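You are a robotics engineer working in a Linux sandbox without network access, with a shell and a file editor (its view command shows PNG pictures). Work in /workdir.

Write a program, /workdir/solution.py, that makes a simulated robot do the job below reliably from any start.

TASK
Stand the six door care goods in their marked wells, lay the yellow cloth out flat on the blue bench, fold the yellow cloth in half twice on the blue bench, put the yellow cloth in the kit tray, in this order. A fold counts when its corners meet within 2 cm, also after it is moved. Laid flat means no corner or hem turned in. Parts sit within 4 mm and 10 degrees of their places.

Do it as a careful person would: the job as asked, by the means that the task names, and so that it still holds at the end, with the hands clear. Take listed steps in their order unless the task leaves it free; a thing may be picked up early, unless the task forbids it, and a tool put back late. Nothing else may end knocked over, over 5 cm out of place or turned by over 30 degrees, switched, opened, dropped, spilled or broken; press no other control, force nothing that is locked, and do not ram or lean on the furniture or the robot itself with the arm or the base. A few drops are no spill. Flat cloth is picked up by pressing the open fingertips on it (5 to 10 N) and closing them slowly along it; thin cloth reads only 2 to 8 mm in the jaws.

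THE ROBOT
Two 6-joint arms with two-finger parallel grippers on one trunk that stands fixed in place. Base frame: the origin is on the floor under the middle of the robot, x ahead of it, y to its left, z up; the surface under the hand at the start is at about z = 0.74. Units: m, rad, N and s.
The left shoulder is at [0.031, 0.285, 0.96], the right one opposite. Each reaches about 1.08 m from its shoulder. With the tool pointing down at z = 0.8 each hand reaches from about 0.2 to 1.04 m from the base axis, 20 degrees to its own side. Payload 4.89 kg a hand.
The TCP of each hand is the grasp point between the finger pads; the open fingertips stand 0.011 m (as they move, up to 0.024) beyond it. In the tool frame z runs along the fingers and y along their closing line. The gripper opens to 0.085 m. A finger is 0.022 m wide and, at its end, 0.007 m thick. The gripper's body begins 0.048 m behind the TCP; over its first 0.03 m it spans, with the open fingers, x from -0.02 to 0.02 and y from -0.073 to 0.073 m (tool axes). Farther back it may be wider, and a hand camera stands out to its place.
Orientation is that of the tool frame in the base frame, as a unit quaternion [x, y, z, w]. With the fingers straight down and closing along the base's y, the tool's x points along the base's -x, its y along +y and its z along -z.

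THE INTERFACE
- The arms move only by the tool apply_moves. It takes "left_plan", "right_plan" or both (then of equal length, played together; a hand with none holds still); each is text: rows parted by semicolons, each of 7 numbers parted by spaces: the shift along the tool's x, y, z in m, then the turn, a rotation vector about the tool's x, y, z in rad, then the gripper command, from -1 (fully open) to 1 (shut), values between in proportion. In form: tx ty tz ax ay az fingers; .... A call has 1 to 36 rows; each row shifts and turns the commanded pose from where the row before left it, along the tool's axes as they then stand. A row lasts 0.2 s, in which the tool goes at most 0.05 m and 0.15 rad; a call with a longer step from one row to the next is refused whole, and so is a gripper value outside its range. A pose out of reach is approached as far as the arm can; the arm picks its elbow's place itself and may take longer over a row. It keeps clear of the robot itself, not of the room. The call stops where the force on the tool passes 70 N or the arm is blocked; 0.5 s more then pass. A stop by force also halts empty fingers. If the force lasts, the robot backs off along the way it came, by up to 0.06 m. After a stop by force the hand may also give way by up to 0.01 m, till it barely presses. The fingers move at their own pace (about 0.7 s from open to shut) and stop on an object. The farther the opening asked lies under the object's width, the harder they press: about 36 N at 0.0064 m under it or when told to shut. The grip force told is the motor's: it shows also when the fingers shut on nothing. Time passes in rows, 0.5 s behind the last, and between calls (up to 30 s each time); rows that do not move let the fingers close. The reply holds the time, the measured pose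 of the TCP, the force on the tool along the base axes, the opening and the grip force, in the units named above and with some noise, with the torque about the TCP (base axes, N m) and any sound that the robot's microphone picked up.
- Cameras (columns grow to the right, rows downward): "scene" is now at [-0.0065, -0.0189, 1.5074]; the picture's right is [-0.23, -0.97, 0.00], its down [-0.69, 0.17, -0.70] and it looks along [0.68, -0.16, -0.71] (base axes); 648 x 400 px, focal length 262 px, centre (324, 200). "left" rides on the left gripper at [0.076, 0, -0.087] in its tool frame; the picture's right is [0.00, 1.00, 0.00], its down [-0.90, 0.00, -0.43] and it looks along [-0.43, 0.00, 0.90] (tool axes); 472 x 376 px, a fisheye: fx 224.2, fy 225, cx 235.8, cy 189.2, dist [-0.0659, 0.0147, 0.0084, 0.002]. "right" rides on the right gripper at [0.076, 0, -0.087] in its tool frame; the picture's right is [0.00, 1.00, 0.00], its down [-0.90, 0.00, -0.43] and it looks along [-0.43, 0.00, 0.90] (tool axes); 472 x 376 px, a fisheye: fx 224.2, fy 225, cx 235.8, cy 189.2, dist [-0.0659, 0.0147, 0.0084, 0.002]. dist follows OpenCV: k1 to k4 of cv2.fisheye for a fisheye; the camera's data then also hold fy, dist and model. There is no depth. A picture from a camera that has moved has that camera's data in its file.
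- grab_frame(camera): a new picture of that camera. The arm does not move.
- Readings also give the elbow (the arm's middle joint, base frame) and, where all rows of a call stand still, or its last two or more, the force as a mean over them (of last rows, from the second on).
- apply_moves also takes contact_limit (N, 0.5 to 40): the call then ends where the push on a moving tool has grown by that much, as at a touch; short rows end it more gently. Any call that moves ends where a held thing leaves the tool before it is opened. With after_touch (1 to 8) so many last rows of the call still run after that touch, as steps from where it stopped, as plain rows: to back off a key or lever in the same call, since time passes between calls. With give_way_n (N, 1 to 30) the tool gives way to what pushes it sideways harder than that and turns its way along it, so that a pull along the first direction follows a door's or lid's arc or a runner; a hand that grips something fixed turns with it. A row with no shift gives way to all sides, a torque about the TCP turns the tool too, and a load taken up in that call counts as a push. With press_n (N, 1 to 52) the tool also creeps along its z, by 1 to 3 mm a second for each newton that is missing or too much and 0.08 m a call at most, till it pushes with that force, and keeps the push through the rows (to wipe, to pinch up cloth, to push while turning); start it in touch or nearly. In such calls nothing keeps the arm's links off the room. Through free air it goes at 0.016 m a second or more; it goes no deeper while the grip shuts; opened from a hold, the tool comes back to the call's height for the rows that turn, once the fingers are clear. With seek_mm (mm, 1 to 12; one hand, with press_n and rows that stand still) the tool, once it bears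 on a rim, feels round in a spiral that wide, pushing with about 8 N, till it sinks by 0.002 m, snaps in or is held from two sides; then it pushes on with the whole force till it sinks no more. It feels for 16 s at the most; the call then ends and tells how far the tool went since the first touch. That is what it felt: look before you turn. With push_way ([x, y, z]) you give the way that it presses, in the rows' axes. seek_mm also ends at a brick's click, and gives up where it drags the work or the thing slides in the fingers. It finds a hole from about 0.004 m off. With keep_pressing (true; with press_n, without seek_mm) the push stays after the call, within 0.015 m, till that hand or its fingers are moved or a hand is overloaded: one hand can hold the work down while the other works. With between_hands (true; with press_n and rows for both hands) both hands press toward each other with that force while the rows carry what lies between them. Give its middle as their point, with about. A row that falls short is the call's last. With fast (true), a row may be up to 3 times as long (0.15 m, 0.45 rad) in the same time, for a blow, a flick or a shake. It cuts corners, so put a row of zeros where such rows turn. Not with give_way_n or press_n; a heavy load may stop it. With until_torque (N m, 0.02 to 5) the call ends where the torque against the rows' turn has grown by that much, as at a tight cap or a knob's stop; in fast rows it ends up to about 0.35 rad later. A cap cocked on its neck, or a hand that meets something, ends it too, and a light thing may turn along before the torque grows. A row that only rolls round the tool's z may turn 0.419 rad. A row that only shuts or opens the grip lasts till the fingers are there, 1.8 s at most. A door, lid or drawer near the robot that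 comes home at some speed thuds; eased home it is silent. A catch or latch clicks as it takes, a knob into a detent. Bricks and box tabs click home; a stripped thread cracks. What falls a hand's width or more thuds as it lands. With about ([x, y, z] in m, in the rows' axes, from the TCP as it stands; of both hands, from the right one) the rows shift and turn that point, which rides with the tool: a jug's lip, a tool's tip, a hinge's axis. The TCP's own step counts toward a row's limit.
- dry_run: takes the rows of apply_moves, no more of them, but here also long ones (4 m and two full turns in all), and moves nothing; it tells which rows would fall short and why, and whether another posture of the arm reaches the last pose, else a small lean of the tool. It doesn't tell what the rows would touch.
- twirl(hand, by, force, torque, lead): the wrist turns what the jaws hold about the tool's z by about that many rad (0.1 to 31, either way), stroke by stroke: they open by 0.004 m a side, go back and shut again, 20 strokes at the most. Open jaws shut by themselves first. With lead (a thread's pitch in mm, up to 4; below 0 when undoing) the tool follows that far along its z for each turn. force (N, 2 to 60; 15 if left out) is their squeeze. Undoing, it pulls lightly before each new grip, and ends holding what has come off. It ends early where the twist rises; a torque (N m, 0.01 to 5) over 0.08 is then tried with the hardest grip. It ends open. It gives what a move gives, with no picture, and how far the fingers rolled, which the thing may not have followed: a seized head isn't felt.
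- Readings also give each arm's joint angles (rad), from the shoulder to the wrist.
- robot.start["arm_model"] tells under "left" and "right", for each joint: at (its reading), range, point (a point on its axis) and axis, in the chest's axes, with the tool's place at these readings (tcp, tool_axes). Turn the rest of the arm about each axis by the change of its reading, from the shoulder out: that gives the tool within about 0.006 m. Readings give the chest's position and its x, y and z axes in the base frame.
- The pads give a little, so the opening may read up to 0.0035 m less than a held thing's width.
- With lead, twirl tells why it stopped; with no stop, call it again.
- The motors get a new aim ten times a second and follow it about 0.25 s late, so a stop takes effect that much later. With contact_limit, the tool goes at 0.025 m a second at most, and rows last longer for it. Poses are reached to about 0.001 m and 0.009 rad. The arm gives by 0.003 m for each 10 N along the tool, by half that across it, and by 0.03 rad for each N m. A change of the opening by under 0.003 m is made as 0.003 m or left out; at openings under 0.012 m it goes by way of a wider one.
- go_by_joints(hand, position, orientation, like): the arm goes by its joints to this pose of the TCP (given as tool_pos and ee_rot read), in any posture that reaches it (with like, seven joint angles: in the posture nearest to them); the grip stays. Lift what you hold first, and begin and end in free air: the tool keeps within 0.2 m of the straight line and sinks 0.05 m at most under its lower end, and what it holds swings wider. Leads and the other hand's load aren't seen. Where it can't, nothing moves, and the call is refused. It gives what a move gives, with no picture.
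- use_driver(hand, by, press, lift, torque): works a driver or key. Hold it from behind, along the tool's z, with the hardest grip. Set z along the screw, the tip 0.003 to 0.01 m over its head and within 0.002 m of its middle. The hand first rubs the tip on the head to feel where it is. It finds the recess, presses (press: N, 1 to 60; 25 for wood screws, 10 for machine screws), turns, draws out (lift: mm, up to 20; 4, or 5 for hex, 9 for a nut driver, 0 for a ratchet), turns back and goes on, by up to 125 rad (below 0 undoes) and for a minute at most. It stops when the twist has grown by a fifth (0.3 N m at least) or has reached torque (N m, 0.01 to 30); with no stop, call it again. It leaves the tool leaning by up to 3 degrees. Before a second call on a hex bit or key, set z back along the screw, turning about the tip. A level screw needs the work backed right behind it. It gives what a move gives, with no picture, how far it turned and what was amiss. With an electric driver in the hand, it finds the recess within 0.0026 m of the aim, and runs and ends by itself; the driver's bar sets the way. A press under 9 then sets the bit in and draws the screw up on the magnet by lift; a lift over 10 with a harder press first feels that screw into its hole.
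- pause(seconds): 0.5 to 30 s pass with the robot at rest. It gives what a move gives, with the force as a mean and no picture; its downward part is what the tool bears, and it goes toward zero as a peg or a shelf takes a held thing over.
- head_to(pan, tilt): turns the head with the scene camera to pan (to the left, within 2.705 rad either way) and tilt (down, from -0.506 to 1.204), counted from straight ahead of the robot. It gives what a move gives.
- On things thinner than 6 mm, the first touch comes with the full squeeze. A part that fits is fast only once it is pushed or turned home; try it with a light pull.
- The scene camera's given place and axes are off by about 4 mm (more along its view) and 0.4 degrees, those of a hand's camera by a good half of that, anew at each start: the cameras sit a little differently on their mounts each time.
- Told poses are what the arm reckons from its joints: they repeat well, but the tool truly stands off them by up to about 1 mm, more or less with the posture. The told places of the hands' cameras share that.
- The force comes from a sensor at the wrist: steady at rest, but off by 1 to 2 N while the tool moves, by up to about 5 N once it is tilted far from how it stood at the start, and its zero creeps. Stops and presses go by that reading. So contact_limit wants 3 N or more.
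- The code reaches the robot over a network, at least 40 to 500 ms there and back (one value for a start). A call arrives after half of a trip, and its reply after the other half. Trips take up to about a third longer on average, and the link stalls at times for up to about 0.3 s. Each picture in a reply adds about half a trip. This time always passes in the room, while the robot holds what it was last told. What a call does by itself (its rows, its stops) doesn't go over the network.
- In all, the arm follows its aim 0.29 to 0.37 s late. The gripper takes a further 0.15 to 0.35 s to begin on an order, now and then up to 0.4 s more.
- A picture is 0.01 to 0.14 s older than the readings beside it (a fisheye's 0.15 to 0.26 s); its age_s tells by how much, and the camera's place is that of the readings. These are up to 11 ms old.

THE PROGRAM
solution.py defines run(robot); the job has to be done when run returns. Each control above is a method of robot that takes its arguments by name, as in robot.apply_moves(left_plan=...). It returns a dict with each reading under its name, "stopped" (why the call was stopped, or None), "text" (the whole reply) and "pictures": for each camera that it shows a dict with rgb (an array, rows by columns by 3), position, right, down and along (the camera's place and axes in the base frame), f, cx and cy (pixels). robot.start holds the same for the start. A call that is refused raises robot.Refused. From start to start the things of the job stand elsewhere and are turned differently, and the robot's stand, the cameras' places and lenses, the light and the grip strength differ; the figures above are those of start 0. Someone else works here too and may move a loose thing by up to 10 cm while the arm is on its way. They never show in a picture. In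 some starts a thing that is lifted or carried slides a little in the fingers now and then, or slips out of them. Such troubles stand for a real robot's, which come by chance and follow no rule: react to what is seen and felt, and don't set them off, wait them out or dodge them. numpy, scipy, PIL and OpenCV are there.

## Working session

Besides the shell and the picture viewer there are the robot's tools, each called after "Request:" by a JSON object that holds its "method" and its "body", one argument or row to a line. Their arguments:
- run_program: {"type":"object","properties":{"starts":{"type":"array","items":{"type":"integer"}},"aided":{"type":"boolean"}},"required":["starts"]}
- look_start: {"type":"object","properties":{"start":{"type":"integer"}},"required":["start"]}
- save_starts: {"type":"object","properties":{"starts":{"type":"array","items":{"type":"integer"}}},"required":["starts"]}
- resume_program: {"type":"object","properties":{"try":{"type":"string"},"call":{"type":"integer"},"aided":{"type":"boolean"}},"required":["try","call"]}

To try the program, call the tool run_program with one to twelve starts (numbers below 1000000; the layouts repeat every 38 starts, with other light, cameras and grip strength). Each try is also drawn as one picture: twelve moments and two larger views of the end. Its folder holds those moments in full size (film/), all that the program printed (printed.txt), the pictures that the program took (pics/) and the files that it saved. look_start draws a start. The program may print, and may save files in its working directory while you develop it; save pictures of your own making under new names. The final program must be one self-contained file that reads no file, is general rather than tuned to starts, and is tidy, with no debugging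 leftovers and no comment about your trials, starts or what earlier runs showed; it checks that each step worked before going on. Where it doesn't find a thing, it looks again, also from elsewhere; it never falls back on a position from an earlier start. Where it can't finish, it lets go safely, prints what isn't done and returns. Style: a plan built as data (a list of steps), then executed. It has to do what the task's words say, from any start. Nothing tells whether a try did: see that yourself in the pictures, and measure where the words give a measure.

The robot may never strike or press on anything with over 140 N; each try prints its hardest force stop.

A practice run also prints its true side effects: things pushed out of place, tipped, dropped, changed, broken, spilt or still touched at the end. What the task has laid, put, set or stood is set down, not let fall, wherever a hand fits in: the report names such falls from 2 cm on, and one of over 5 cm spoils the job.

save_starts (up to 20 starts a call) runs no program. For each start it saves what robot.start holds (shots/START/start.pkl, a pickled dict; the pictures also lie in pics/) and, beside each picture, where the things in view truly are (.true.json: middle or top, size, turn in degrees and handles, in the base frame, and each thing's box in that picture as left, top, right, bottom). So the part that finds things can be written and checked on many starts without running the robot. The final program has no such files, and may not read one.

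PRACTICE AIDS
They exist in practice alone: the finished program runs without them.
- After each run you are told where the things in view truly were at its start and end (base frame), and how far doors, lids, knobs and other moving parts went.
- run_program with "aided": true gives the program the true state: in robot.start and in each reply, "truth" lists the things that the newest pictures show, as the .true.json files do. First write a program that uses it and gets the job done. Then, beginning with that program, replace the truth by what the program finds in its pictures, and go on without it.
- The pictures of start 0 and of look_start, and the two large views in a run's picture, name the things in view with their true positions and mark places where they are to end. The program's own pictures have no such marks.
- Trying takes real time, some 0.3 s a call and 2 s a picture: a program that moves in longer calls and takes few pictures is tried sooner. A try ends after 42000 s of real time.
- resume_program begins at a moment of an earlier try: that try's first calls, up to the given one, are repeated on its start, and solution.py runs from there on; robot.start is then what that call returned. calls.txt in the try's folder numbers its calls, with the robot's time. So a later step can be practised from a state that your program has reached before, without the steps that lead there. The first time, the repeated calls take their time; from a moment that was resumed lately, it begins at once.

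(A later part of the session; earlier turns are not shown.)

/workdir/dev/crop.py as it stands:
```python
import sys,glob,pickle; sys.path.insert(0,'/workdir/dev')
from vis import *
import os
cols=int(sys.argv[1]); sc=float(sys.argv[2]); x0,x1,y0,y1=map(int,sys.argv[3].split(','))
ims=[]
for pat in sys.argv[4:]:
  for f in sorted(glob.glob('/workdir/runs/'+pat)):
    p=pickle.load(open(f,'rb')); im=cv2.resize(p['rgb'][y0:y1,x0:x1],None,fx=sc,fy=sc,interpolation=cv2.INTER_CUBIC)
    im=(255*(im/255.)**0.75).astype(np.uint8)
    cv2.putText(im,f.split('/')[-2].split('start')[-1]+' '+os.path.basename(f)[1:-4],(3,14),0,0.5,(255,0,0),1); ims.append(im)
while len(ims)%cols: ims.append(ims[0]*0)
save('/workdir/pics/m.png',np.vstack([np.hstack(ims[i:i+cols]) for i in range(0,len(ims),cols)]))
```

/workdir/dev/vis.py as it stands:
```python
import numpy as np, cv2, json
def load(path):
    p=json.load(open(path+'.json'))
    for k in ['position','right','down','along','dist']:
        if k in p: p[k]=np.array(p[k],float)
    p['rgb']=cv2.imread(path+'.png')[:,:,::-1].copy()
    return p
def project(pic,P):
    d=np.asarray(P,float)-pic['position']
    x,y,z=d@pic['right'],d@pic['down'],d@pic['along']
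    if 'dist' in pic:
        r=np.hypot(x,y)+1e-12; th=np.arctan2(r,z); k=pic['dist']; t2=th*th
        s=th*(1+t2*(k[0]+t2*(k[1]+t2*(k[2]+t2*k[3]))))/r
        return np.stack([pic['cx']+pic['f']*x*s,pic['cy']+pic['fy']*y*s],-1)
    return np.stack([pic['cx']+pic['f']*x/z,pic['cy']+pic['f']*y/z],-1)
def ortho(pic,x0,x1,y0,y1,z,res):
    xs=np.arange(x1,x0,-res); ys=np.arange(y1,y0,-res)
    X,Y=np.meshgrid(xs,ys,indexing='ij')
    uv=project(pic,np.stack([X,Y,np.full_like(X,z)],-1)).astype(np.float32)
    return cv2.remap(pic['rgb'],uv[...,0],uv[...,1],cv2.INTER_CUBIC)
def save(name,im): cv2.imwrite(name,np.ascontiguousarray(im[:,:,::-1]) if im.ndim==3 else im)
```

Request:
{"method": "run_program", "body": {
  "starts": [0,5,15,17,18,19,20,22,24,28,30,33],
  "aided": true
}}

```text
start 0: the program ran to its end; ended at 87 s after 62 calls; force stops 0; side effects: care wax is still touched; picture: runs/021_start0/film.png
truly, at the start (base frame, m): white wax stick middle [0.744, 0.108, 0.767], turned 76.0 degrees; beige wax stick middle [0.73, 0.176, 0.767], turned 12.0 degrees; red wax stick middle [0.764, 0.327, 0.767], turned 148.0 degrees; brown wax stick middle [0.705, 0.312, 0.767], turned -165.0 degrees; door oil bottle middle [0.688, 0.37, 0.78], turned -162.0 degrees; green wax tin middle [0.659, 0.184, 0.757], turned -47.0 degrees; yellow cloth middle [0.873, -0.061, 0.756], its own corners [[0.787, -0.009, 0.742], [0.779, -0.093, 0.75], [0.965, -0.078, 0.741], [0.93, 0.036, 0.741]], 27% lying open; blue bench top [0.84, -0.08, 0.74], turned -90.0 degrees; kit tray top [0.762, -0.33, 0.746], turned -90.0 degrees; kit tray middle [0.795, -0.33, 0.755], turned -90.0 degrees
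truly, at the end (base frame, m): white wax stick middle [0.744, 0.108, 0.767], turned 76.0 degrees; beige wax stick middle [0.73, 0.176, 0.767], turned 12.0 degrees; red wax stick middle [0.764, 0.327, 0.767], turned 148.0 degrees; brown wax stick middle [0.705, 0.312, 0.767], turned -165.0 degrees; door oil bottle middle [0.688, 0.37, 0.78], turned -162.0 degrees; green wax tin middle [0.899, -0.41, 0.776], turned -43.0 degrees; yellow cloth middle [0.873, -0.061, 0.756], its own corners [[0.787, -0.009, 0.742], [0.779, -0.093, 0.75], [0.965, -0.078, 0.741], [0.93, 0.036, 0.741]], 27% lying open; blue bench top [0.84, -0.08, 0.74], turned -90.0 degrees; kit tray top [0.761, -0.33, 0.746], turned -90.0 degrees; kit tray middle [0.794, -0.33, 0.755], turned -90.0 degrees; care kit leaflet middle [0.976, 0.297, 0.873], turned -89.0 degrees

start 5: the program ran to its end; ended at 65 s after 53 calls; force stops 0; side effects: none; picture: runs/021_start5/film.png
truly, at the start (base frame, m): white wax stick middle [0.793, 0.209, 0.767], turned -104.0 degrees; beige wax stick middle [0.789, 0.348, 0.767], turned -106.0 degrees; red wax stick middle [0.678, 0.265, 0.767], turned 48.0 degrees; brown wax stick middle [0.823, 0.45, 0.767], turned -98.0 degrees; door oil bottle middle [0.838, 0.254, 0.78], turned 2.0 degrees; green wax tin middle [0.717, 0.356, 0.757], turned -126.0 degrees; yellow cloth middle [0.799, -0.073, 0.757], its own corners [[0.697, -0.037, 0.741], [0.706, -0.121, 0.749], [0.876, -0.061, 0.741], [0.825, 0.031, 0.741]], 30% lying open; blue bench top [0.84, -0.08, 0.74], turned -90.0 degrees; kit tray top [0.762, -0.33, 0.746], turned -90.0 degrees; kit tray middle [0.795, -0.33, 0.755], turned -90.0 degrees
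truly, at the end (base frame, m): white wax stick middle [0.793, 0.209, 0.767], turned -104.0 degrees; beige wax stick middle [0.789, 0.348, 0.767], turned -106.0 degrees; red wax stick middle [0.688, 0.119, 0.767], turned 46.0 degrees; brown wax stick middle [0.823, 0.45, 0.767], turned -98.0 degrees; door oil bottle middle [0.838, 0.254, 0.78], turned 2.0 degrees; green wax tin middle [0.717, 0.356, 0.757], turned -126.0 degrees; yellow cloth middle [0.799, -0.073, 0.757], its own corners [[0.697, -0.037, 0.741], [0.706, -0.121, 0.749], [0.876, -0.061, 0.741], [0.825, 0.031, 0.741]], 30% lying open; blue bench top [0.84, -0.08, 0.74], turned -90.0 degrees; kit tray top [0.762, -0.33, 0.746], turned -90.0 degrees; kit tray middle [0.795, -0.33, 0.755], turned -90.0 degrees; care kit leaflet middle [0.986, 0.307, 0.873], turned -88.0 degrees

start 15: the program ran to its end; ended at 123 s after 92 calls; force stops 0; side effects: care oak is still touched; picture: runs/021_start15/film.png
truly, at the start (base frame, m): white wax stick middle [0.781, 0.293, 0.767], turned -174.0 degrees; beige wax stick middle [0.783, 0.2, 0.767], turned 16.0 degrees; red wax stick middle [0.837, 0.458, 0.767], turned -28.0 degrees; brown wax stick middle [0.858, 0.241, 0.767], turned -33.0 degrees; door oil bottle middle [0.768, 0.089, 0.78], turned -169.0 degrees; green wax tin middle [0.731, 0.392, 0.757], turned 10.0 degrees; yellow cloth middle [0.825, -0.052, 0.756], its own corners [[0.743, -0.012, 0.741], [0.721, -0.067, 0.751], [0.909, -0.068, 0.741], [0.894, 0.037, 0.741]], 30% lying open; blue bench top [0.84, -0.08, 0.74], turned -90.0 degrees; kit tray top [0.762, -0.33, 0.746], turned -90.0 degrees; kit tray middle [0.795, -0.33, 0.755], turned -90.0 degrees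; care kit leaflet middle [0.987, 0.3, 0.873], turned -90.0 degrees
truly, at the end (base frame, m): white wax stick middle [0.781, 0.293, 0.767], turned -174.0 degrees; beige wax stick middle [0.902, -0.267, 0.774], turned 16.0 degrees; red wax stick middle [0.837, 0.458, 0.767], turned -28.0 degrees; brown wax stick middle [0.858, 0.241, 0.767], turned -33.0 degrees; door oil bottle middle [0.901, -0.366, 0.786], turned -169.0 degrees; green wax tin middle [0.731, 0.392, 0.757], turned 10.0 degrees; yellow cloth middle [0.825, -0.052, 0.756], its own corners [[0.743, -0.012, 0.741], [0.721, -0.067, 0.751], [0.909, -0.068, 0.741], [0.894, 0.037, 0.741]], 30% lying open; kit tray top [0.762, -0.33, 0.746], turned -90.0 degrees; kit tray middle [0.795, -0.33, 0.755], turned -90.0 degrees; care kit leaflet middle [0.987, 0.3, 0.873], turned -90.0 degrees

start 17: the program ran to its end; ended at 179 s after 117 calls; force stops 0; side effects: none; picture: runs/021_start17/film.png
truly, at the start (base frame, m): white wax stick middle [0.793, 0.205, 0.767], turned -37.0 degrees; beige wax stick middle [0.633, 0.384, 0.767], turned 72.0 degrees; red wax stick middle [0.748, 0.189, 0.767], turned -144.0 degrees; brown wax stick middle [0.734, 0.36, 0.767], turned -66.0 degrees; door oil bottle middle [0.785, 0.279, 0.78], turned 112.0 degrees; green wax tin middle [0.7, 0.053, 0.757], turned 55.0 degrees; yellow cloth middle [0.87, -0.065, 0.758], its own corners [[0.805, 0.006, 0.741], [0.768, -0.053, 0.75], [0.955, -0.117, 0.741], [0.955, 0.01, 0.741]], 28% lying open; blue bench top [0.84, -0.08, 0.74], turned -90.0 degrees; kit tray top [0.762, -0.33, 0.746], turned -90.0 degrees; kit tray middle [0.795, -0.33, 0.755], turned -90.0 degrees
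truly, at the end (base frame, m): white wax stick middle [0.659, 0.071, 0.767], turned 25.0 degrees; beige wax stick middle [0.633, 0.384, 0.767], turned 72.0 degrees; red wax stick middle [0.902, -0.297, 0.773], turned 172.0 degrees; brown wax stick middle [0.734, 0.36, 0.767], turned -66.0 degrees; door oil bottle middle [0.785, 0.279, 0.78], turned 112.0 degrees; green wax tin middle [0.708, 0.148, 0.757], turned 48.0 degrees; yellow cloth middle [0.87, -0.065, 0.758], its own corners [[0.805, 0.006, 0.741], [0.768, -0.053, 0.75], [0.955, -0.117, 0.741], [0.955, 0.01, 0.741]], 28% lying open; blue bench top [0.84, -0.08, 0.74], turned -90.0 degrees; care kit leaflet middle [0.98, 0.293, 0.873], turned -90.0 degrees; kit tray middle [0.795, -0.33, 0.755], turned -90.0 degrees

start 18: the program ran to its end; ended at 100 s after 73 calls; force stops 0; side effects: care oil is still touched; picture: runs/021_start18/film.png
truly, at the start (base frame, m): white wax stick middle [0.704, 0.334, 0.767], turned -31.0 degrees; beige wax stick middle [0.745, 0.456, 0.767], turned 87.0 degrees; red wax stick middle [0.684, 0.542, 0.767], turned 178.0 degrees; brown wax stick middle [0.825, 0.472, 0.767], turned -79.0 degrees; door oil bottle middle [0.724, 0.177, 0.78], turned 125.0 degrees; green wax tin middle [0.668, 0.418, 0.757], turned 25.0 degrees; yellow cloth middle [0.794, 0.05, 0.758], its own corners [[0.728, 0.094, 0.741], [0.699, 0.028, 0.746], [0.874, 0.035, 0.744], [0.797, 0.111, 0.758]], 29% lying open; blue bench top [0.84, 0.02, 0.74], turned -90.0 degrees; kit tray top [0.762, -0.23, 0.746], turned -90.0 degrees; care kit leaflet middle [0.989, 0.392, 0.873], turned -89.0 degrees; kit tray middle [0.795, -0.23, 0.755], turned -90.0 degrees
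truly, at the end (base frame, m): white wax stick middle [0.704, 0.334, 0.767], turned -31.0 degrees; beige wax stick middle [0.745, 0.456, 0.767], turned 87.0 degrees; red wax stick middle [0.684, 0.542, 0.767], turned 178.0 degrees; brown wax stick middle [0.825, 0.472, 0.767], turned -79.0 degrees; door oil bottle middle [0.899, -0.265, 0.787], turned 125.0 degrees; green wax tin middle [0.668, 0.418, 0.757], turned 25.0 degrees; yellow cloth middle [0.794, 0.051, 0.758], its own corners [[0.727, 0.094, 0.741], [0.699, 0.028, 0.746], [0.874, 0.035, 0.744], [0.796, 0.111, 0.758]], 29% lying open; kit tray top [0.761, -0.23, 0.746], turned -90.0 degrees; kit tray middle [0.794, -0.23, 0.755], turned -90.0 degrees; care kit leaflet middle [0.989, 0.392, 0.873], turned -89.0 degrees

start 19: the program ran to its end; ended at 207 s after 139 calls; force stops 0; side effects: care oak is still touched; picture: runs/021_start19/film.png
truly, at the start (base frame, m): white wax stick middle [0.801, 0.109, 0.767], turned -131.0 degrees; beige wax stick middle [0.652, 0.368, 0.767], turned -116.0 degrees; red wax stick middle [0.827, 0.36, 0.767], turned -169.0 degrees; brown wax stick middle [0.703, 0.346, 0.767], turned -142.0 degrees; door oil bottle middle [0.78, 0.43, 0.78], turned 64.0 degrees; green wax tin middle [0.729, 0.213, 0.757], turned -49.0 degrees; yellow cloth middle [0.859, -0.047, 0.756], its own corners [[0.769, -0.003, 0.741], [0.77, -0.076, 0.77], [0.958, -0.081, 0.741], [0.861, 0.039, 0.749]], 29% lying open; blue bench top [0.84, -0.08, 0.74], turned -90.0 degrees; kit tray top [0.762, -0.33, 0.746], turned -90.0 degrees; kit tray middle [0.795, -0.33, 0.755], turned -90.0 degrees
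truly, at the end (base frame, m): white wax stick middle [0.897, -0.234, 0.773], turned -131.0 degrees; beige wax stick middle [0.899, -0.265, 0.774], turned -116.0 degrees; red wax stick middle [0.827, 0.36, 0.767], turned -169.0 degrees; brown wax stick middle [0.703, 0.346, 0.767], turned -142.0 degrees; door oil bottle middle [0.78, 0.43, 0.78], turned 64.0 degrees; green wax tin middle [0.901, -0.411, 0.763], turned -48.0 degrees; yellow cloth middle [0.859, -0.047, 0.756], its own corners [[0.769, -0.003, 0.741], [0.77, -0.076, 0.77], [0.958, -0.081, 0.741], [0.861, 0.039, 0.749]], 29% lying open; blue bench top [0.84, -0.08, 0.74], turned -90.0 degrees; kit tray top [0.76, -0.33, 0.746], turned -90.0 degrees; kit tray middle [0.793, -0.33, 0.755], turned -90.0 degrees; care kit leaflet middle [0.954, 0.293, 0.873], turned -91.0 degrees

start 20: the program ran to its end; ended at 86 s after 59 calls; force stops 0; side effects: care wax is still touched; picture: runs/021_start20/film.png
truly, at the start (base frame, m): white wax stick middle [0.742, 0.336, 0.767], turned 145.0 degrees; beige wax stick middle [0.63, 0.332, 0.767], turned 95.0 degrees; red wax stick middle [0.677, 0.357, 0.767], turned -67.0 degrees; brown wax stick middle [0.816, 0.381, 0.767], turned 94.0 degrees; door oil bottle middle [0.804, 0.081, 0.78], turned 44.0 degrees; green wax tin middle [0.719, 0.1, 0.757], turned -37.0 degrees; yellow cloth middle [0.864, -0.058, 0.756], its own corners [[0.804, 0.007, 0.741], [0.757, -0.053, 0.752], [0.95, -0.097, 0.741], [0.949, 0.017, 0.741]], 29% lying open; blue bench top [0.84, -0.08, 0.74], turned -90.0 degrees; kit tray top [0.762, -0.33, 0.746], turned -90.0 degrees; kit tray middle [0.795, -0.33, 0.755], turned -90.0 degrees
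truly, at the end (base frame, m): white wax stick middle [0.742, 0.336, 0.767], turned 145.0 degrees; beige wax stick middle [0.63, 0.332, 0.767], turned 95.0 degrees; red wax stick middle [0.677, 0.357, 0.767], turned -67.0 degrees; brown wax stick middle [0.816, 0.381, 0.767], turned 94.0 degrees; door oil bottle middle [0.804, 0.081, 0.78], turned 44.0 degrees; green wax tin middle [0.899, -0.411, 0.777], turned 28.0 degrees; yellow cloth middle [0.864, -0.058, 0.756], its own corners [[0.804, 0.007, 0.741], [0.757, -0.053, 0.752], [0.95, -0.097, 0.741], [0.949, 0.017, 0.741]], 29% lying open; blue bench top [0.84, -0.08, 0.74], turned -90.0 degrees; kit tray top [0.762, -0.33, 0.746], turned -90.0 degrees; kit tray middle [0.795, -0.33, 0.755], turned -90.0 degrees; care kit leaflet middle [0.969, 0.304, 0.873], turned -90.0 degrees

start 22: the program ran to its end; ended at 58 s after 54 calls; force stops 0; side effects: none; picture: runs/021_start22/film.png
truly, at the start (base frame, m): white wax stick middle [0.652, 0.042, 0.767], turned 76.0 degrees; beige wax stick middle [0.685, 0.422, 0.767], turned -149.0 degrees; red wax stick middle [0.763, 0.09, 0.767], turned 4.0 degrees; brown wax stick middle [0.699, 0.178, 0.767], turned -63.0 degrees; door oil bottle middle [0.798, 0.294, 0.78], turned -113.0 degrees; green wax tin middle [0.707, 0.255, 0.757], turned 25.0 degrees; yellow cloth middle [0.86, -0.025, 0.757], its own corners [[0.763, 0.044, 0.741], [0.757, -0.031, 0.749], [0.95, -0.068, 0.741], [0.958, 0.046, 0.741]], 29% lying open; blue bench top [0.84, -0.08, 0.74], turned -90.0 degrees; kit tray top [0.762, -0.33, 0.746], turned -90.0 degrees; kit tray middle [0.795, -0.33, 0.755], turned -90.0 degrees
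truly, at the end (base frame, m): white wax stick middle [0.721, -0.035, 0.767], turned 79.0 degrees; beige wax stick middle [0.685, 0.422, 0.767], turned -149.0 degrees; red wax stick middle [0.763, 0.09, 0.767], turned 4.0 degrees; brown wax stick middle [0.699, 0.178, 0.767], turned -63.0 degrees; door oil bottle middle [0.798, 0.294, 0.78], turned -113.0 degrees; green wax tin middle [0.707, 0.255, 0.757], turned 25.0 degrees; yellow cloth middle [0.86, -0.025, 0.757], its own corners [[0.763, 0.044, 0.741], [0.757, -0.031, 0.749], [0.95, -0.068, 0.741], [0.958, 0.046, 0.741]], 29% lying open; blue bench top [0.84, -0.08, 0.74], turned -90.0 degrees; kit tray top [0.762, -0.33, 0.746], turned -90.0 degrees; kit tray middle [0.795, -0.33, 0.755], turned -90.0 degrees; care kit leaflet middle [0.987, 0.3, 0.873], turned -90.0 degrees

start 24: the program ran to its end; ended at 498 s after 229 calls; force stops 0; side effects: none; picture: runs/021_start24/film.png
truly, at the start (base frame, m): white wax stick middle [0.647, 0.322, 0.767], turned -137.0 degrees; beige wax stick middle [0.768, 0.382, 0.767], turned 61.0 degrees; red wax stick middle [0.81, 0.415, 0.767], turned -171.0 degrees; brown wax stick middle [0.768, 0.337, 0.767], turned -160.0 degrees; door oil bottle middle [0.671, 0.223, 0.78], turned 55.0 degrees; green wax tin middle [0.646, 0.07, 0.757], turned 119.0 degrees; yellow cloth middle [0.874, -0.09, 0.757], its own corners [[0.821, -0.016, 0.741], [0.779, -0.083, 0.756], [0.966, -0.153, 0.741], [0.917, -0.014, 0.742]], 27% lying open; blue bench top [0.84, -0.08, 0.74], turned -90.0 degrees; kit tray top [0.762, -0.33, 0.746], turned -90.0 degrees
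truly, at the end (base frame, m): white wax stick middle [0.88, -0.23, 0.773], turned -136.0 degrees; beige wax stick middle [0.879, -0.261, 0.773], turned 39.0 degrees; red wax stick middle [0.879, -0.292, 0.773], turned -171.0 degrees; brown wax stick middle [0.879, -0.323, 0.773], turned -68.0 degrees; door oil bottle middle [0.88, -0.36, 0.786], turned 56.0 degrees; green wax tin middle [0.881, -0.407, 0.763], turned 117.0 degrees; yellow cloth middle [0.874, -0.09, 0.757], its own corners [[0.821, -0.016, 0.741], [0.779, -0.083, 0.756], [0.966, -0.153, 0.741], [0.917, -0.014, 0.742]], 27% lying open; blue bench top [0.84, -0.08, 0.74], turned -90.0 degrees; kit tray top [0.741, -0.325, 0.746], turned -90.0 degrees; kit tray middle [0.774, -0.325, 0.755], turned -90.0 degrees; care kit leaflet middle [0.961, 0.298, 0.873], turned -95.0 degrees

start 28: the program ran to its end; ended at 238 s after 140 calls; force stops 0; side effects: care cherry is still touched; picture: runs/021_start28/film.png
truly, at the start (base frame, m): white wax stick middle [0.728, 0.287, 0.767], turned 119.0 degrees; beige wax stick middle [0.697, 0.203, 0.767], turned 116.0 degrees; red wax stick middle [0.778, 0.223, 0.767], turned 100.0 degrees; brown wax stick middle [0.838, 0.471, 0.767], turned 140.0 degrees; door oil bottle middle [0.779, 0.358, 0.78], turned 82.0 degrees; green wax tin middle [0.768, 0.161, 0.757], turned -65.0 degrees; yellow cloth middle [0.886, -0.021, 0.756], its own corners [[0.802, 0.039, 0.741], [0.791, -0.041, 0.749], [0.985, -0.041, 0.741], [0.892, 0.061, 0.741]], 27% lying open; blue bench top [0.84, -0.03, 0.74], turned -90.0 degrees; kit tray top [0.762, -0.28, 0.746], turned -90.0 degrees; kit tray middle [0.795, -0.28, 0.755], turned -90.0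 degrees; care kit leaflet middle [0.979, 0.349, 0.873], turned -91.0 degrees
truly, at the end (base frame, m): white wax stick middle [0.728, 0.287, 0.767], turned 119.0 degrees; beige wax stick middle [0.898, -0.221, 0.773], turned 117.0 degrees; red wax stick middle [0.898, -0.251, 0.774], turned 100.0 degrees; brown wax stick middle [0.838, 0.471, 0.767], turned 140.0 degrees; door oil bottle middle [0.779, 0.358, 0.78], turned 82.0 degrees; green wax tin middle [0.897, -0.367, 0.763], turned -133.0 degrees; yellow cloth middle [0.886, -0.021, 0.756], its own corners [[0.802, 0.039, 0.741], [0.791, -0.041, 0.749], [0.985, -0.041, 0.741], [0.892, 0.061, 0.741]], 27% lying open; blue bench top [0.84, -0.03, 0.74], turned -90.0 degrees; kit tray top [0.759, -0.282, 0.746], turned -91.0 degrees; kit tray middle [0.792, -0.282, 0.755], turned -91.0 degrees; care kit leaflet middle [0.979, 0.349, 0.873], turned -91.0 degrees

start 30: the program ran to its end; ended at 111 s after 73 calls; force stops 0; side effects: care wax is still touched; picture: runs/021_start30/film.png
truly, at the start (base frame, m): white wax stick middle [0.647, 0.289, 0.767], turned -142.0 degrees; beige wax stick middle [0.722, 0.237, 0.767], turned -95.0 degrees; red wax stick middle [0.846, 0.13, 0.767], turned 133.0 degrees; brown wax stick middle [0.735, 0.33, 0.767], turned -127.0 degrees; door oil bottle middle [0.814, 0.353, 0.78], turned -24.0 degrees; green wax tin middle [0.748, 0.168, 0.757], turned 39.0 degrees; yellow cloth middle [0.853, -0.015, 0.758], its own corners [[0.768, 0.047, 0.741], [0.752, -0.029, 0.75], [0.935, -0.063, 0.741], [0.898, 0.08, 0.748]], 30% lying open; blue bench top [0.84, -0.08, 0.74], turned -90.0 degrees; kit tray top [0.762, -0.33, 0.746],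 turned -90.0 degrees; kit tray middle [0.795, -0.33, 0.755], turned -90.0 degrees; care kit leaflet middle [0.979, 0.295, 0.873], turned -90.0 degrees
truly, at the end (base frame, m): white wax stick middle [0.647, 0.289, 0.767], turned -142.0 degrees; beige wax stick middle [0.722, 0.237, 0.767], turned -95.0 degrees; red wax stick middle [0.846, 0.13, 0.767], turned 133.0 degrees; brown wax stick middle [0.735, 0.33, 0.767], turned -127.0 degrees; door oil bottle middle [0.814, 0.353, 0.78], turned -24.0 degrees; green wax tin middle [0.899, -0.412, 0.771], turned 76.0 degrees; yellow cloth middle [0.853, -0.015, 0.758], its own corners [[0.768, 0.047, 0.741], [0.752, -0.029, 0.75], [0.935, -0.063, 0.741], [0.898, 0.08, 0.748]], 30% lying open; blue bench top [0.84, -0.08, 0.74], turned -90.0 degrees; kit tray top [0.761, -0.329, 0.746], turned -90.0 degrees; kit tray middle [0.794, -0.329, 0.755], turned -90.0 degrees; care kit leaflet middle [0.979, 0.295, 0.873], turned -90.0 degrees

start 33: the program ran to its end; ended at 220 s after 140 calls; force stops 0; side effects: care oil is still touched; picture: runs/021_start33/film.png
truly, at the start (base frame, m): white wax stick middle [0.73, 0.447, 0.767], turned 11.0 degrees; beige wax stick middle [0.824, 0.372, 0.767], turned -149.0 degrees; red wax stick middle [0.822, 0.119, 0.767], turned 31.0 degrees; brown wax stick middle [0.79, 0.475, 0.767], turned 110.0 degrees; door oil bottle middle [0.665, 0.318, 0.78], turned -148.0 degrees; green wax tin middle [0.741, 0.211, 0.757], turned -18.0 degrees; yellow cloth middle [0.831, -0.056, 0.757], its own corners [[0.783, 0.01, 0.741], [0.732, -0.042, 0.75], [0.896, -0.121, 0.741], [0.873, 0.027, 0.747]], 29% lying open; blue bench top [0.84, -0.08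, 0.74], turned -90.0 degrees; kit tray top [0.762, -0.33, 0.746], turned -90.0 degrees; care kit leaflet middle [0.98, 0.295, 0.873], turned -92.0 degrees; kit tray middle [0.795, -0.33, 0.755], turned -90.0 degrees
truly, at the end (base frame, m): white wax stick middle [0.73, 0.447, 0.767], turned 11.0 degrees; beige wax stick middle [0.824, 0.372, 0.767], turned -149.0 degrees; red wax stick middle [0.902, -0.295, 0.773], turned 31.0 degrees; brown wax stick middle [0.79, 0.475, 0.767], turned 110.0 degrees; door oil bottle middle [0.899, -0.377, 0.794], turned -152.0 degrees; green wax tin middle [0.899, -0.412, 0.763], turned -18.0 degrees; yellow cloth middle [0.831, -0.056, 0.757], its own corners [[0.783, 0.01, 0.741], [0.732, -0.042, 0.75], [0.896, -0.121, 0.741], [0.873, 0.027, 0.747]], 29% lying open; blue bench top [0.84, -0.08, 0.74], turned -90.0 degrees; kit tray top [0.762, -0.326, 0.746], turned -91.0 degrees; kit tray middle [0.795, -0.326, 0.755], turned -91.0 degrees; care kit leaflet middle [0.98, 0.295, 0.873], turned -92.0 degrees
```

```bash
cd /workdir; for s in 0 5 15 17 18 19 20 22 24 28 30 33; do echo "--- $s"; grep -E "^(GOOD|MISS|TORQUE|SEEK|MOVED|EMPTY|FAILED|Trace|[A-Za-z]*Error)|THING (hover|held|over|relay)" runs/021_start$s/log.txt | grep -vE "THING (held|over).*tilt 0$" | sed -E 's/ wax stick//; s/^SEEK .*\| ([^|]*) bottom/SEEK \1 bottom/' | cut -c1-230; done | head -190
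```

```text
--- 0
GOOD green wax tin
THING hover green wax tin [0.638, 0.137, 0.757] yaw -46.0 tilt 0
MOVED green wax tin
MISS [-0.0011  0.0017]
TORQUE [0.02, 0.07, 0.0] bottom 0.7590760174246913
FAILED stopped in row 3 (right hand): it sank and bears again, or is held from two sides; the commanded pose is now the measured one
--- 5
GOOD red
FAILED stopped in row 8 (left hand): the held thing left the tool; the commanded pose is now the measured one
--- 15
GOOD door oil bottle
MISS [ 0.0007 -0.0019]
TORQUE [0.09, -0.03, 0.02] bottom 0.7459148871347248
GOOD beige
THING relay beige [0.69, 0.11, 0.767] yaw 16.0 tilt 0
MISS [0.0021 0.0021]
THING over beige [0.903, -0.263, 0.809] yaw 16.0 tilt 1
TORQUE [0.04, -0.03, 0.02] bottom 0.7643273869203289
FAILED stopped in row 3 (right hand): it sank and bears again, or is held from two sides; the commanded pose is now the measured one
--- 17
GOOD green wax tin
EMPTY
MISS [-0.0009 -0.0004]
TORQUE [0.06, -0.01, 0.01] bottom 0.7462760174246914
GOOD red
THING relay red [0.661, 0.07, 0.767] yaw 179.0 tilt 0
MISS [ 0.0016 -0.0013]
TORQUE [-0.03, 0.04, 0.01] bottom 0.7456273869203289
GOOD white
THING relay white [0.659, 0.07, 0.767] yaw 23.0 tilt 0
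FAILED stopped in row 5 (right hand): the held thing left the tool; the commanded pose is now the measured one
--- 18
GOOD door oil bottle
THING relay door oil bottle [0.689, 0.11, 0.78] yaw 125.0 tilt 0
MISS [-0.002  -0.0003]
TORQUE [-0.14, -0.04, -0.01] bottom 0.7645148871347248
FAILED stopped in row 3 (right hand): it sank and bears again, or is held from two sides; the commanded pose is now the measured one
--- 19
GOOD white
THING relay white [0.69, 0.11, 0.767] yaw -131.0 tilt 0
MISS [-0.0007 -0.0007]
TORQUE [0.0, 0.04, 0.0] bottom 0.745427386920329
GOOD green wax tin
THING relay green wax tin [0.689, 0.11, 0.757] yaw -49.0 tilt 0
MISS [ 0.0019 -0.0006]
TORQUE [-0.06, 0.04, -0.02] bottom 0.7461760174246913
GOOD beige
THING relay beige [0.691, 0.11, 0.767] yaw -116.0 tilt 0
MISS [-0.0003  0.003 ]
TORQUE [-0.04, 0.01, 0.01] bottom 0.7642273869203289
FAILED stopped in row 3 (right hand): it sank and bears again, or is held from two sides; the commanded pose is now the measured one
--- 20
GOOD green wax tin
MISS [-0.0019  0.0007]
TORQUE [0.05, 0.07, 0.0] bottom 0.7641760174246913
FAILED stopped in row 3 (right hand): it sank and bears again, or is held from two sides; the commanded pose is now the measured one
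--- 22
GOOD white
MISS [ 0.0005 -0.0019]
FAILED stopped in row 6 (right hand): the held thing left the tool; the commanded pose is now the measured one
--- 24
GOOD green wax tin
MISS [0.001  0.0002]
TORQUE [-0.08, -0.03, 0.01] bottom 0.7465760174246914
GOOD door oil bottle
THING relay door oil bottle [0.69, 0.11, 0.78] yaw 55.0 tilt 0
MISS [-0.0011  0.0017]
TORQUE [-0.04, -0.04, 0.0] bottom 0.7626148871347248
SEEK head pan, tilt: [-0.051, 0.749] bottom [-0.0064  0.003   0.7461]
GOOD white
THING relay white [0.691, 0.11, 0.767] yaw -137.0 tilt 0
MISS [-0.0016 -0.0025]
TORQUE [-0.17, -0.05, -0.02] bottom 0.7627273869203289
SEEK head pan, tilt: [-0.051, 0.749] bottom [-0.007  -0.0007  0.7458]
GOOD brown
THING relay brown [0.69, 0.109, 0.767] yaw -70.0 tilt 0
MISS [ 0. -0.]
TORQUE [-0.03, -0.11, 0.02] bottom 0.7456273869203289
GOOD beige
THING relay beige [0.69, 0.11, 0.767] yaw 38.0 tilt 0
THING held beige [0.69, 0.11, 0.863] yaw 38.0 tilt 1
MISS [-0.0003  0.001 ]
THING over beige [0.889, -0.264, 0.811] yaw 39.0 tilt 1
TORQUE [-0.09, -0.11, -0.01] bottom 0.7629273869203289
SEEK head pan, tilt: [-0.051, 0.749] bottom [-0.0052  0.0032  0.7452]
GOOD red
THING relay red [0.69, 0.111, 0.767] yaw -171.0 tilt 0
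MISS [-0.0015 -0.0013]
TORQUE [-0.03, -0.06, -0.02] bottom 0.7629273869203289
SEEK head pan, tilt: [-0.051, 0.749] bottom [-0.0066  0.0005  0.746 ]
--- 28
GOOD beige
THING relay beige [0.691, 0.111, 0.767] yaw 116.0 tilt 0
MISS [-0.0009 -0.0003]
TORQUE [-0.04, 0.09, 0.0] bottom 0.7628273869203289
SEEK head pan, tilt: [0.002, 0.723] bottom [-0.0026 -0.0057  0.7454]
GOOD green wax tin
THING relay green wax tin [0.69, 0.111, 0.757] yaw -132.0 tilt 0
MISS [ 0.0014 -0.0014]
TORQUE [0.03, 0.04, -0.01] bottom 0.7458760174246913
GOOD red
THING relay red [0.691, 0.11, 0.767] yaw 100.0 tilt 0
MISS [0.0011 0.0028]
TORQUE [-0.04, 0.05, 0.0] bottom 0.7636273869203289
FAILED stopped in row 3 (right hand): it sank and bears again, or is held from two sides; the commanded pose is now the measured one
--- 30
GOOD green wax tin
THING relay green wax tin [0.691, 0.11, 0.757] yaw 77.0 tilt 0
MISS [-0.001   0.0017]
TORQUE [-0.04, 0.0, 0.0] bottom 0.7638760174246914
FAILED stopped in row 3 (right hand): it sank and bears again, or is held from two sides; the commanded pose is now the measured one
--- 33
GOOD green wax tin
THING relay green wax tin [0.69, 0.111, 0.757] yaw -19.0 tilt 0
MISS [-0.0009 -0.0004]
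TORQUE [0.04, 0.01, 0.0] bottom 0.7626760174246914
SEEK head pan, tilt: [-0.08, 0.764] bottom [-0.003  -0.0057  0.7458]
GOOD red
THING relay red [0.691, 0.11, 0.767] yaw 30.0 tilt 0
MISS [ 0.0016 -0.0013]
TORQUE [0.04, 0.05, 0.01] bottom 0.746327386920329
GOOD door oil bottle
THING relay door oil bottle [0.692, 0.11, 0.78] yaw -148.0 tilt 0
MISS [0.0007 0.0029]
TORQUE [0.02, 0.0, -0.01] bottom 0.7636148871347248
FAILED stopped in row 3 (right hand): it sank and bears again, or is held from two sides; the commanded pose is now the measured one
```

```bash
cd /workdir
f(){ awk "/^GOOD $2/{p=1} p" runs/021_start$1/log.txt | sed -E 's/ e[0-9.]* w/ w/g; s/\([0-9]*s\)//; s/; the commanded.*//' | grep -v "^==" | cut -c1-200 | head -$3; echo; }; f 5 red 16; f 22 white 18; f 17 green 26; f 17 white 30 | tail -12
```

```text
GOOD red wax stick
YAW red wax stick (np.float64(0.03), np.float64(0.0))
  t=49.3 l [0.6781 0.2664 0.8507] w=0.0853 g=0.0 F=[0.3, 0.0, 0.0]   
CLOTH hover [[0.697, -0.037, 0.741], [0.706, -0.121, 0.749], [0.876, -0.061, 0.741], [0.825, 0.031, 0.741]] 0.793 0.3
  t=53.4 l [0.678  0.2643 0.788 ] w=0.0341 g=0.1 F=[0.3, 0.1, -0.2]   
  t=55.1 l [0.678  0.2642 0.788 ] w=0.0177 g=17.8 F=[-0.1, -0.1, -0.3]   
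  t=56.9 l [0.6777 0.2651 0.8841] w=0.0177 g=18.4 F=[-0.1, -0.3, -0.5]   
THING held red wax stick [0.678, 0.264, 0.863] yaw 47.0 tilt 0
CLOTH held [[0.697, -0.037, 0.741], [0.706, -0.121, 0.749], [0.876, -0.061, 0.741], [0.825, 0.031, 0.741]] 0.793 0.3
  t=60.5 l [0.69   0.11   0.8295] w=0.0136 g=0.1 F=[0.2, 0.3, -0.5]  {'stopped': 'stopped in row 8 (left hand): the held thing left the tool
FAILED stopped in row 8 (left hand): the held thing left the tool
THING gfail red wax stick [0.688, 0.119, 0.767] yaw 46.0 tilt 0
CLOTH gfail [[0.697, -0.037, 0.741], [0.706, -0.121, 0.749], [0.876, -0.061, 0.741], [0.825, 0.031, 0.741]] 0.793 0.3
CLOTH gfail [[0.697, -0.037, 0.741], [0.706, -0.121, 0.749], [0.876, -0.061, 0.741], [0.825, 0.031, 0.741]] 0.793 0.3
CLOTH gfail [[0.697, -0.037, 0.741], [0.706, -0.121, 0.749], [0.876, -0.061, 0.741], [0.825, 0.031, 0.741]] 0.793 0.3

GOOD white wax stick
  t=41.3 l [0.5994 0.3703 0.9799] w=0.0853 g=0.0 F=[0.0, -0.6, -0.1]   
YAW white wax stick (np.float64(0.03), np.float64(1.5707963267948966))
  t=44.8 r [0.6511 0.0418 0.8496] w=0.0853 g=0.1 F=[0.1, -0.1, -0.5]   
CLOTH hover [[0.763, 0.044, 0.741], [0.757, -0.031, 0.749], [0.95, -0.068, 0.741], [0.958, 0.046, 0.741]] 0.788 0.29
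  t=48.4 r [0.6527 0.0422 0.7885] w=0.0336 g=0.1 F=[0.1, -0.4, 0.2]   
  t=50.3 r [0.6527 0.0422 0.7885] w=0.0181 g=19.5 F=[0.2, -0.2, 0.1]   
  t=52.0 r [0.6519 0.0419 0.8835] w=0.0181 g=18.9 F=[0.0, 0.5, -0.6]   
THING held white wax stick [0.652, 0.042, 0.863] yaw 76.0 tilt 0
CLOTH held [[0.763, 0.044, 0.741], [0.757, -0.031, 0.749], [0.95, -0.068, 0.741], [0.958, 0.046, 0.741]] 0.788 0.29
MISS [ 0.0005 -0.0019]
  t=54.8 r [ 0.7707 -0.0912  0.8842] w=0.0132 g=0.0 F=[0.4, 0.0, -0.1]  {'stopped': 'stopped in row 6 (right hand): the held thing left the tool
FAILED stopped in row 6 (right hand): the held thing left the tool
THING gfail white wax stick [0.721, -0.035, 0.767] yaw 79.0 tilt 0
CLOTH gfail [[0.763, 0.044, 0.741], [0.757, -0.031, 0.749], [0.95, -0.068, 0.741], [0.958, 0.046, 0.741]] 0.788 0.29
CLOTH gfail [[0.763, 0.044, 0.741], [0.757, -0.031, 0.749], [0.95, -0.068, 0.741], [0.958, 0.046, 0.741]] 0.788 0.29
CLOTH gfail [[0.763, 0.044, 0.741], [0.757, -0.031, 0.749], [0.95, -0.068, 0.741], [0.958, 0.046, 0.741]] 0.788 0.29

GOOD green wax tin
  t=49.1 l [0.6004 0.3705 0.9804] w=0.0853 g=0.1 F=[0.3, -0.8, 0.1]   
YAW green wax tin (np.float64(0.03), np.float64(1.5707963267948966))
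  t=52.9 r [0.6998 0.0525 0.8487] w=0.0853 g=0.0 F=[-0.1, 0.0, -0.3]   
CLOTH hover [[0.805, 0.006, 0.741], [0.768, -0.053, 0.75], [0.955, -0.117, 0.741], [0.955, 0.01, 0.741]] 0.788 0.28
  t=56.7 r [0.7    0.0523 0.7805] w=0.0560 g=0.1 F=[0.4, -0.1, 0.4]   
  t=58.5 r [0.7    0.0525 0.7805] w=0.0360 g=0.0 F=[0.4, -0.1, 0.2]   
EMPTY
  t=60.4 r [0.7002 0.0527 0.8761] w=0.0360 g=0.0 F=[-0.2, -0.3, -0.3]   
THING held green wax tin [0.708, 0.148, 0.757] yaw 48.0 tilt 0
CLOTH held [[0.805, 0.006, 0.741], [0.768, -0.053, 0.75], [0.955, -0.117, 0.741], [0.955, 0.01, 0.741]] 0.788 0.28
MISS [-0.0009 -0.0004]
  t=66.4 r [ 0.8992 -0.4123  0.8205] w=0.0360 g=0.1 F=[0.0, -0.2, -0.2]   
CLOTH over [[0.805, 0.006, 0.741], [0.768, -0.053, 0.75], [0.955, -0.117, 0.741], [0.955, 0.01, 0.741]] 0.788 0.28
  t=69.2 r [ 0.8993 -0.4118  0.807 ] w=0.0360 g=0.0 F=[-0.2, -0.4, 0.0]   
  t=71.2 r [ 0.899  -0.4127  0.7868] w=0.0364 g=0.6 F=[0.0, -0.4, 1.5] {'contact_limit': 4} {'stopped': "stopped in row 5 (right hand): the force on the tool changed by as much as was asked
TORQUE [0.06, -0.01, 0.01] bottom 0.7462760174246914
  t=73.0 r [ 0.899  -0.4127  0.7868] w=0.0480 g=0.1 F=[-0.3, -0.3, 0.6]   
  t=74.9 r [ 0.8988 -0.4126  0.8801] w=0.0484 g=0.1 F=[0.2, -0.2, -0.3]   
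  t=77.2 r [ 0.8808 -0.3308  0.9004] w=0.0853 g=0.1 F=[-0.4, -0.4, -0.1]   
CLOTH seated [[0.805, 0.006, 0.741], [0.768, -0.053, 0.75], [0.955, -0.117, 0.741], [0.955, 0.01, 0.741]] 0.788 0.28
GOOD red wax stick
YAW red wax stick (np.float64(0.024132086238249383), np.float64(0.6544984694978736))
  t=83.8 l [0.7479 0.189  0.8494] w=0.0853 g=0.1 F=[0.3, -0.4, 0.2]   
CLOTH hover [[0.805, 0.006, 0.741], [0.768, -0.053, 0.75], [0.955, -0.117, 0.741], [0.955, 0.01, 0.741]] 0.788 0.28
  t=87.9 l [0.7477 0.1888 0.788 ] w=0.0336 g=0.1 F=[0.6, -0.6, 0.3]   

  t=162.6 l [0.5981 0.3698 0.9795] w=0.0340 g=0.1 F=[-0.2, -1.3, 0.0]   
YAW white wax stick (np.float64(0.03), np.float64(1.5707963267948966))
  t=166.4 r [0.6592 0.071  0.8506] w=0.0853 g=0.0 F=[-0.4, -0.3, -0.6]   
CLOTH hover [[0.805, 0.006, 0.741], [0.768, -0.053, 0.75], [0.955, -0.117, 0.741], [0.955, 0.01, 0.741]] 0.788 0.28
  t=171.0 r [0.6592 0.0697 0.7886] w=0.0340 g=0.1 F=[0.2, -0.5, -0.2]   
  t=173.1 r [0.6592 0.0697 0.7887] w=0.0181 g=18.7 F=[0.1, -0.5, 0.2]   
  t=174.6 r [0.6583 0.0698 0.8833] w=0.0136 g=0.0 F=[0.3, -0.4, -0.5]  {'stopped': 'stopped in row 5 (right hand): the held thing left the tool
FAILED stopped in row 5 (right hand): the held thing left the tool
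CLOTH gfail [[0.805, 0.006, 0.741], [0.768, -0.053, 0.75], [0.955, -0.117, 0.741], [0.955, 0.01, 0.741]] 0.788 0.28
CLOTH gfail [[0.805, 0.006, 0.741], [0.768, -0.053, 0.75], [0.955, -0.117, 0.741], [0.955, 0.01, 0.741]] 0.788 0.28
CLOTH gfail [[0.805, 0.006, 0.741], [0.768, -0.053, 0.75], [0.955, -0.117, 0.741], [0.955, 0.01, 0.741]] 0.788 0.28
```

```bash
cd /workdir
ls runs/021_start24 | tr '\n' ' '; python dev/crop.py 4 1.0 0,472,0,376 '021_start24/d00[24]_*' '021_start24/d00[68]_*' '021_start24/d00[379]_*' '021_start24/d015_*' '021_start24/d02[6-9]_*' 
```

```text
calls.txt d001_look_scene.pkl d002_cal0_left.pkl d003_cal0_right.pkl d004_cal1_left.pkl d005_cal1_right.pkl d006_cal2_left.pkl d007_cal2_right.pkl d008_cal3_left.pkl d009_cal3_right.pkl d010_cal4_left.pkl d011_cal4_right.pkl d012_cal5_left.pkl d013_cal5_right.pkl d014_cal6_left.pkl d015_cal6_right.pkl d016_hover_right.pkl d017_held_right.pkl d018_over_right.pkl d019_seated_right.pkl d020_hover_left.pkl d021_held_left.pkl d022_relay_left.pkl d023_hover_right.pkl d024_held_right.pkl d025_over_right.pkl d026_seated_right.pkl d027_hover_left.pkl d028_held_left.pkl d029_relay_left.pkl d030_hover_right.pkl d031_held_right.pkl d032_over_right.pkl d033_seated_right.pkl d034_hover_left.pkl d035_held_left.pkl d036_relay_left.pkl d037_hover_right.pkl d038_held_right.pkl d039_over_right.pkl d040_seated_right.pkl d041_hover_left.pkl d042_held_left.pkl d043_relay_left.pkl d044_hover_right.pkl d045_held_right.pkl d046_over_right.pkl d047_seated_right.pkl d048_hover_left.pkl d049_held_left.pkl d050_relay_left.pkl d051_hover_right.pkl d052_held_right.pkl d053_over_right.pkl d054_seated_right.pkl d055_end_right.pkl film film.png log.txt pics printed.txt solution.py 
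```

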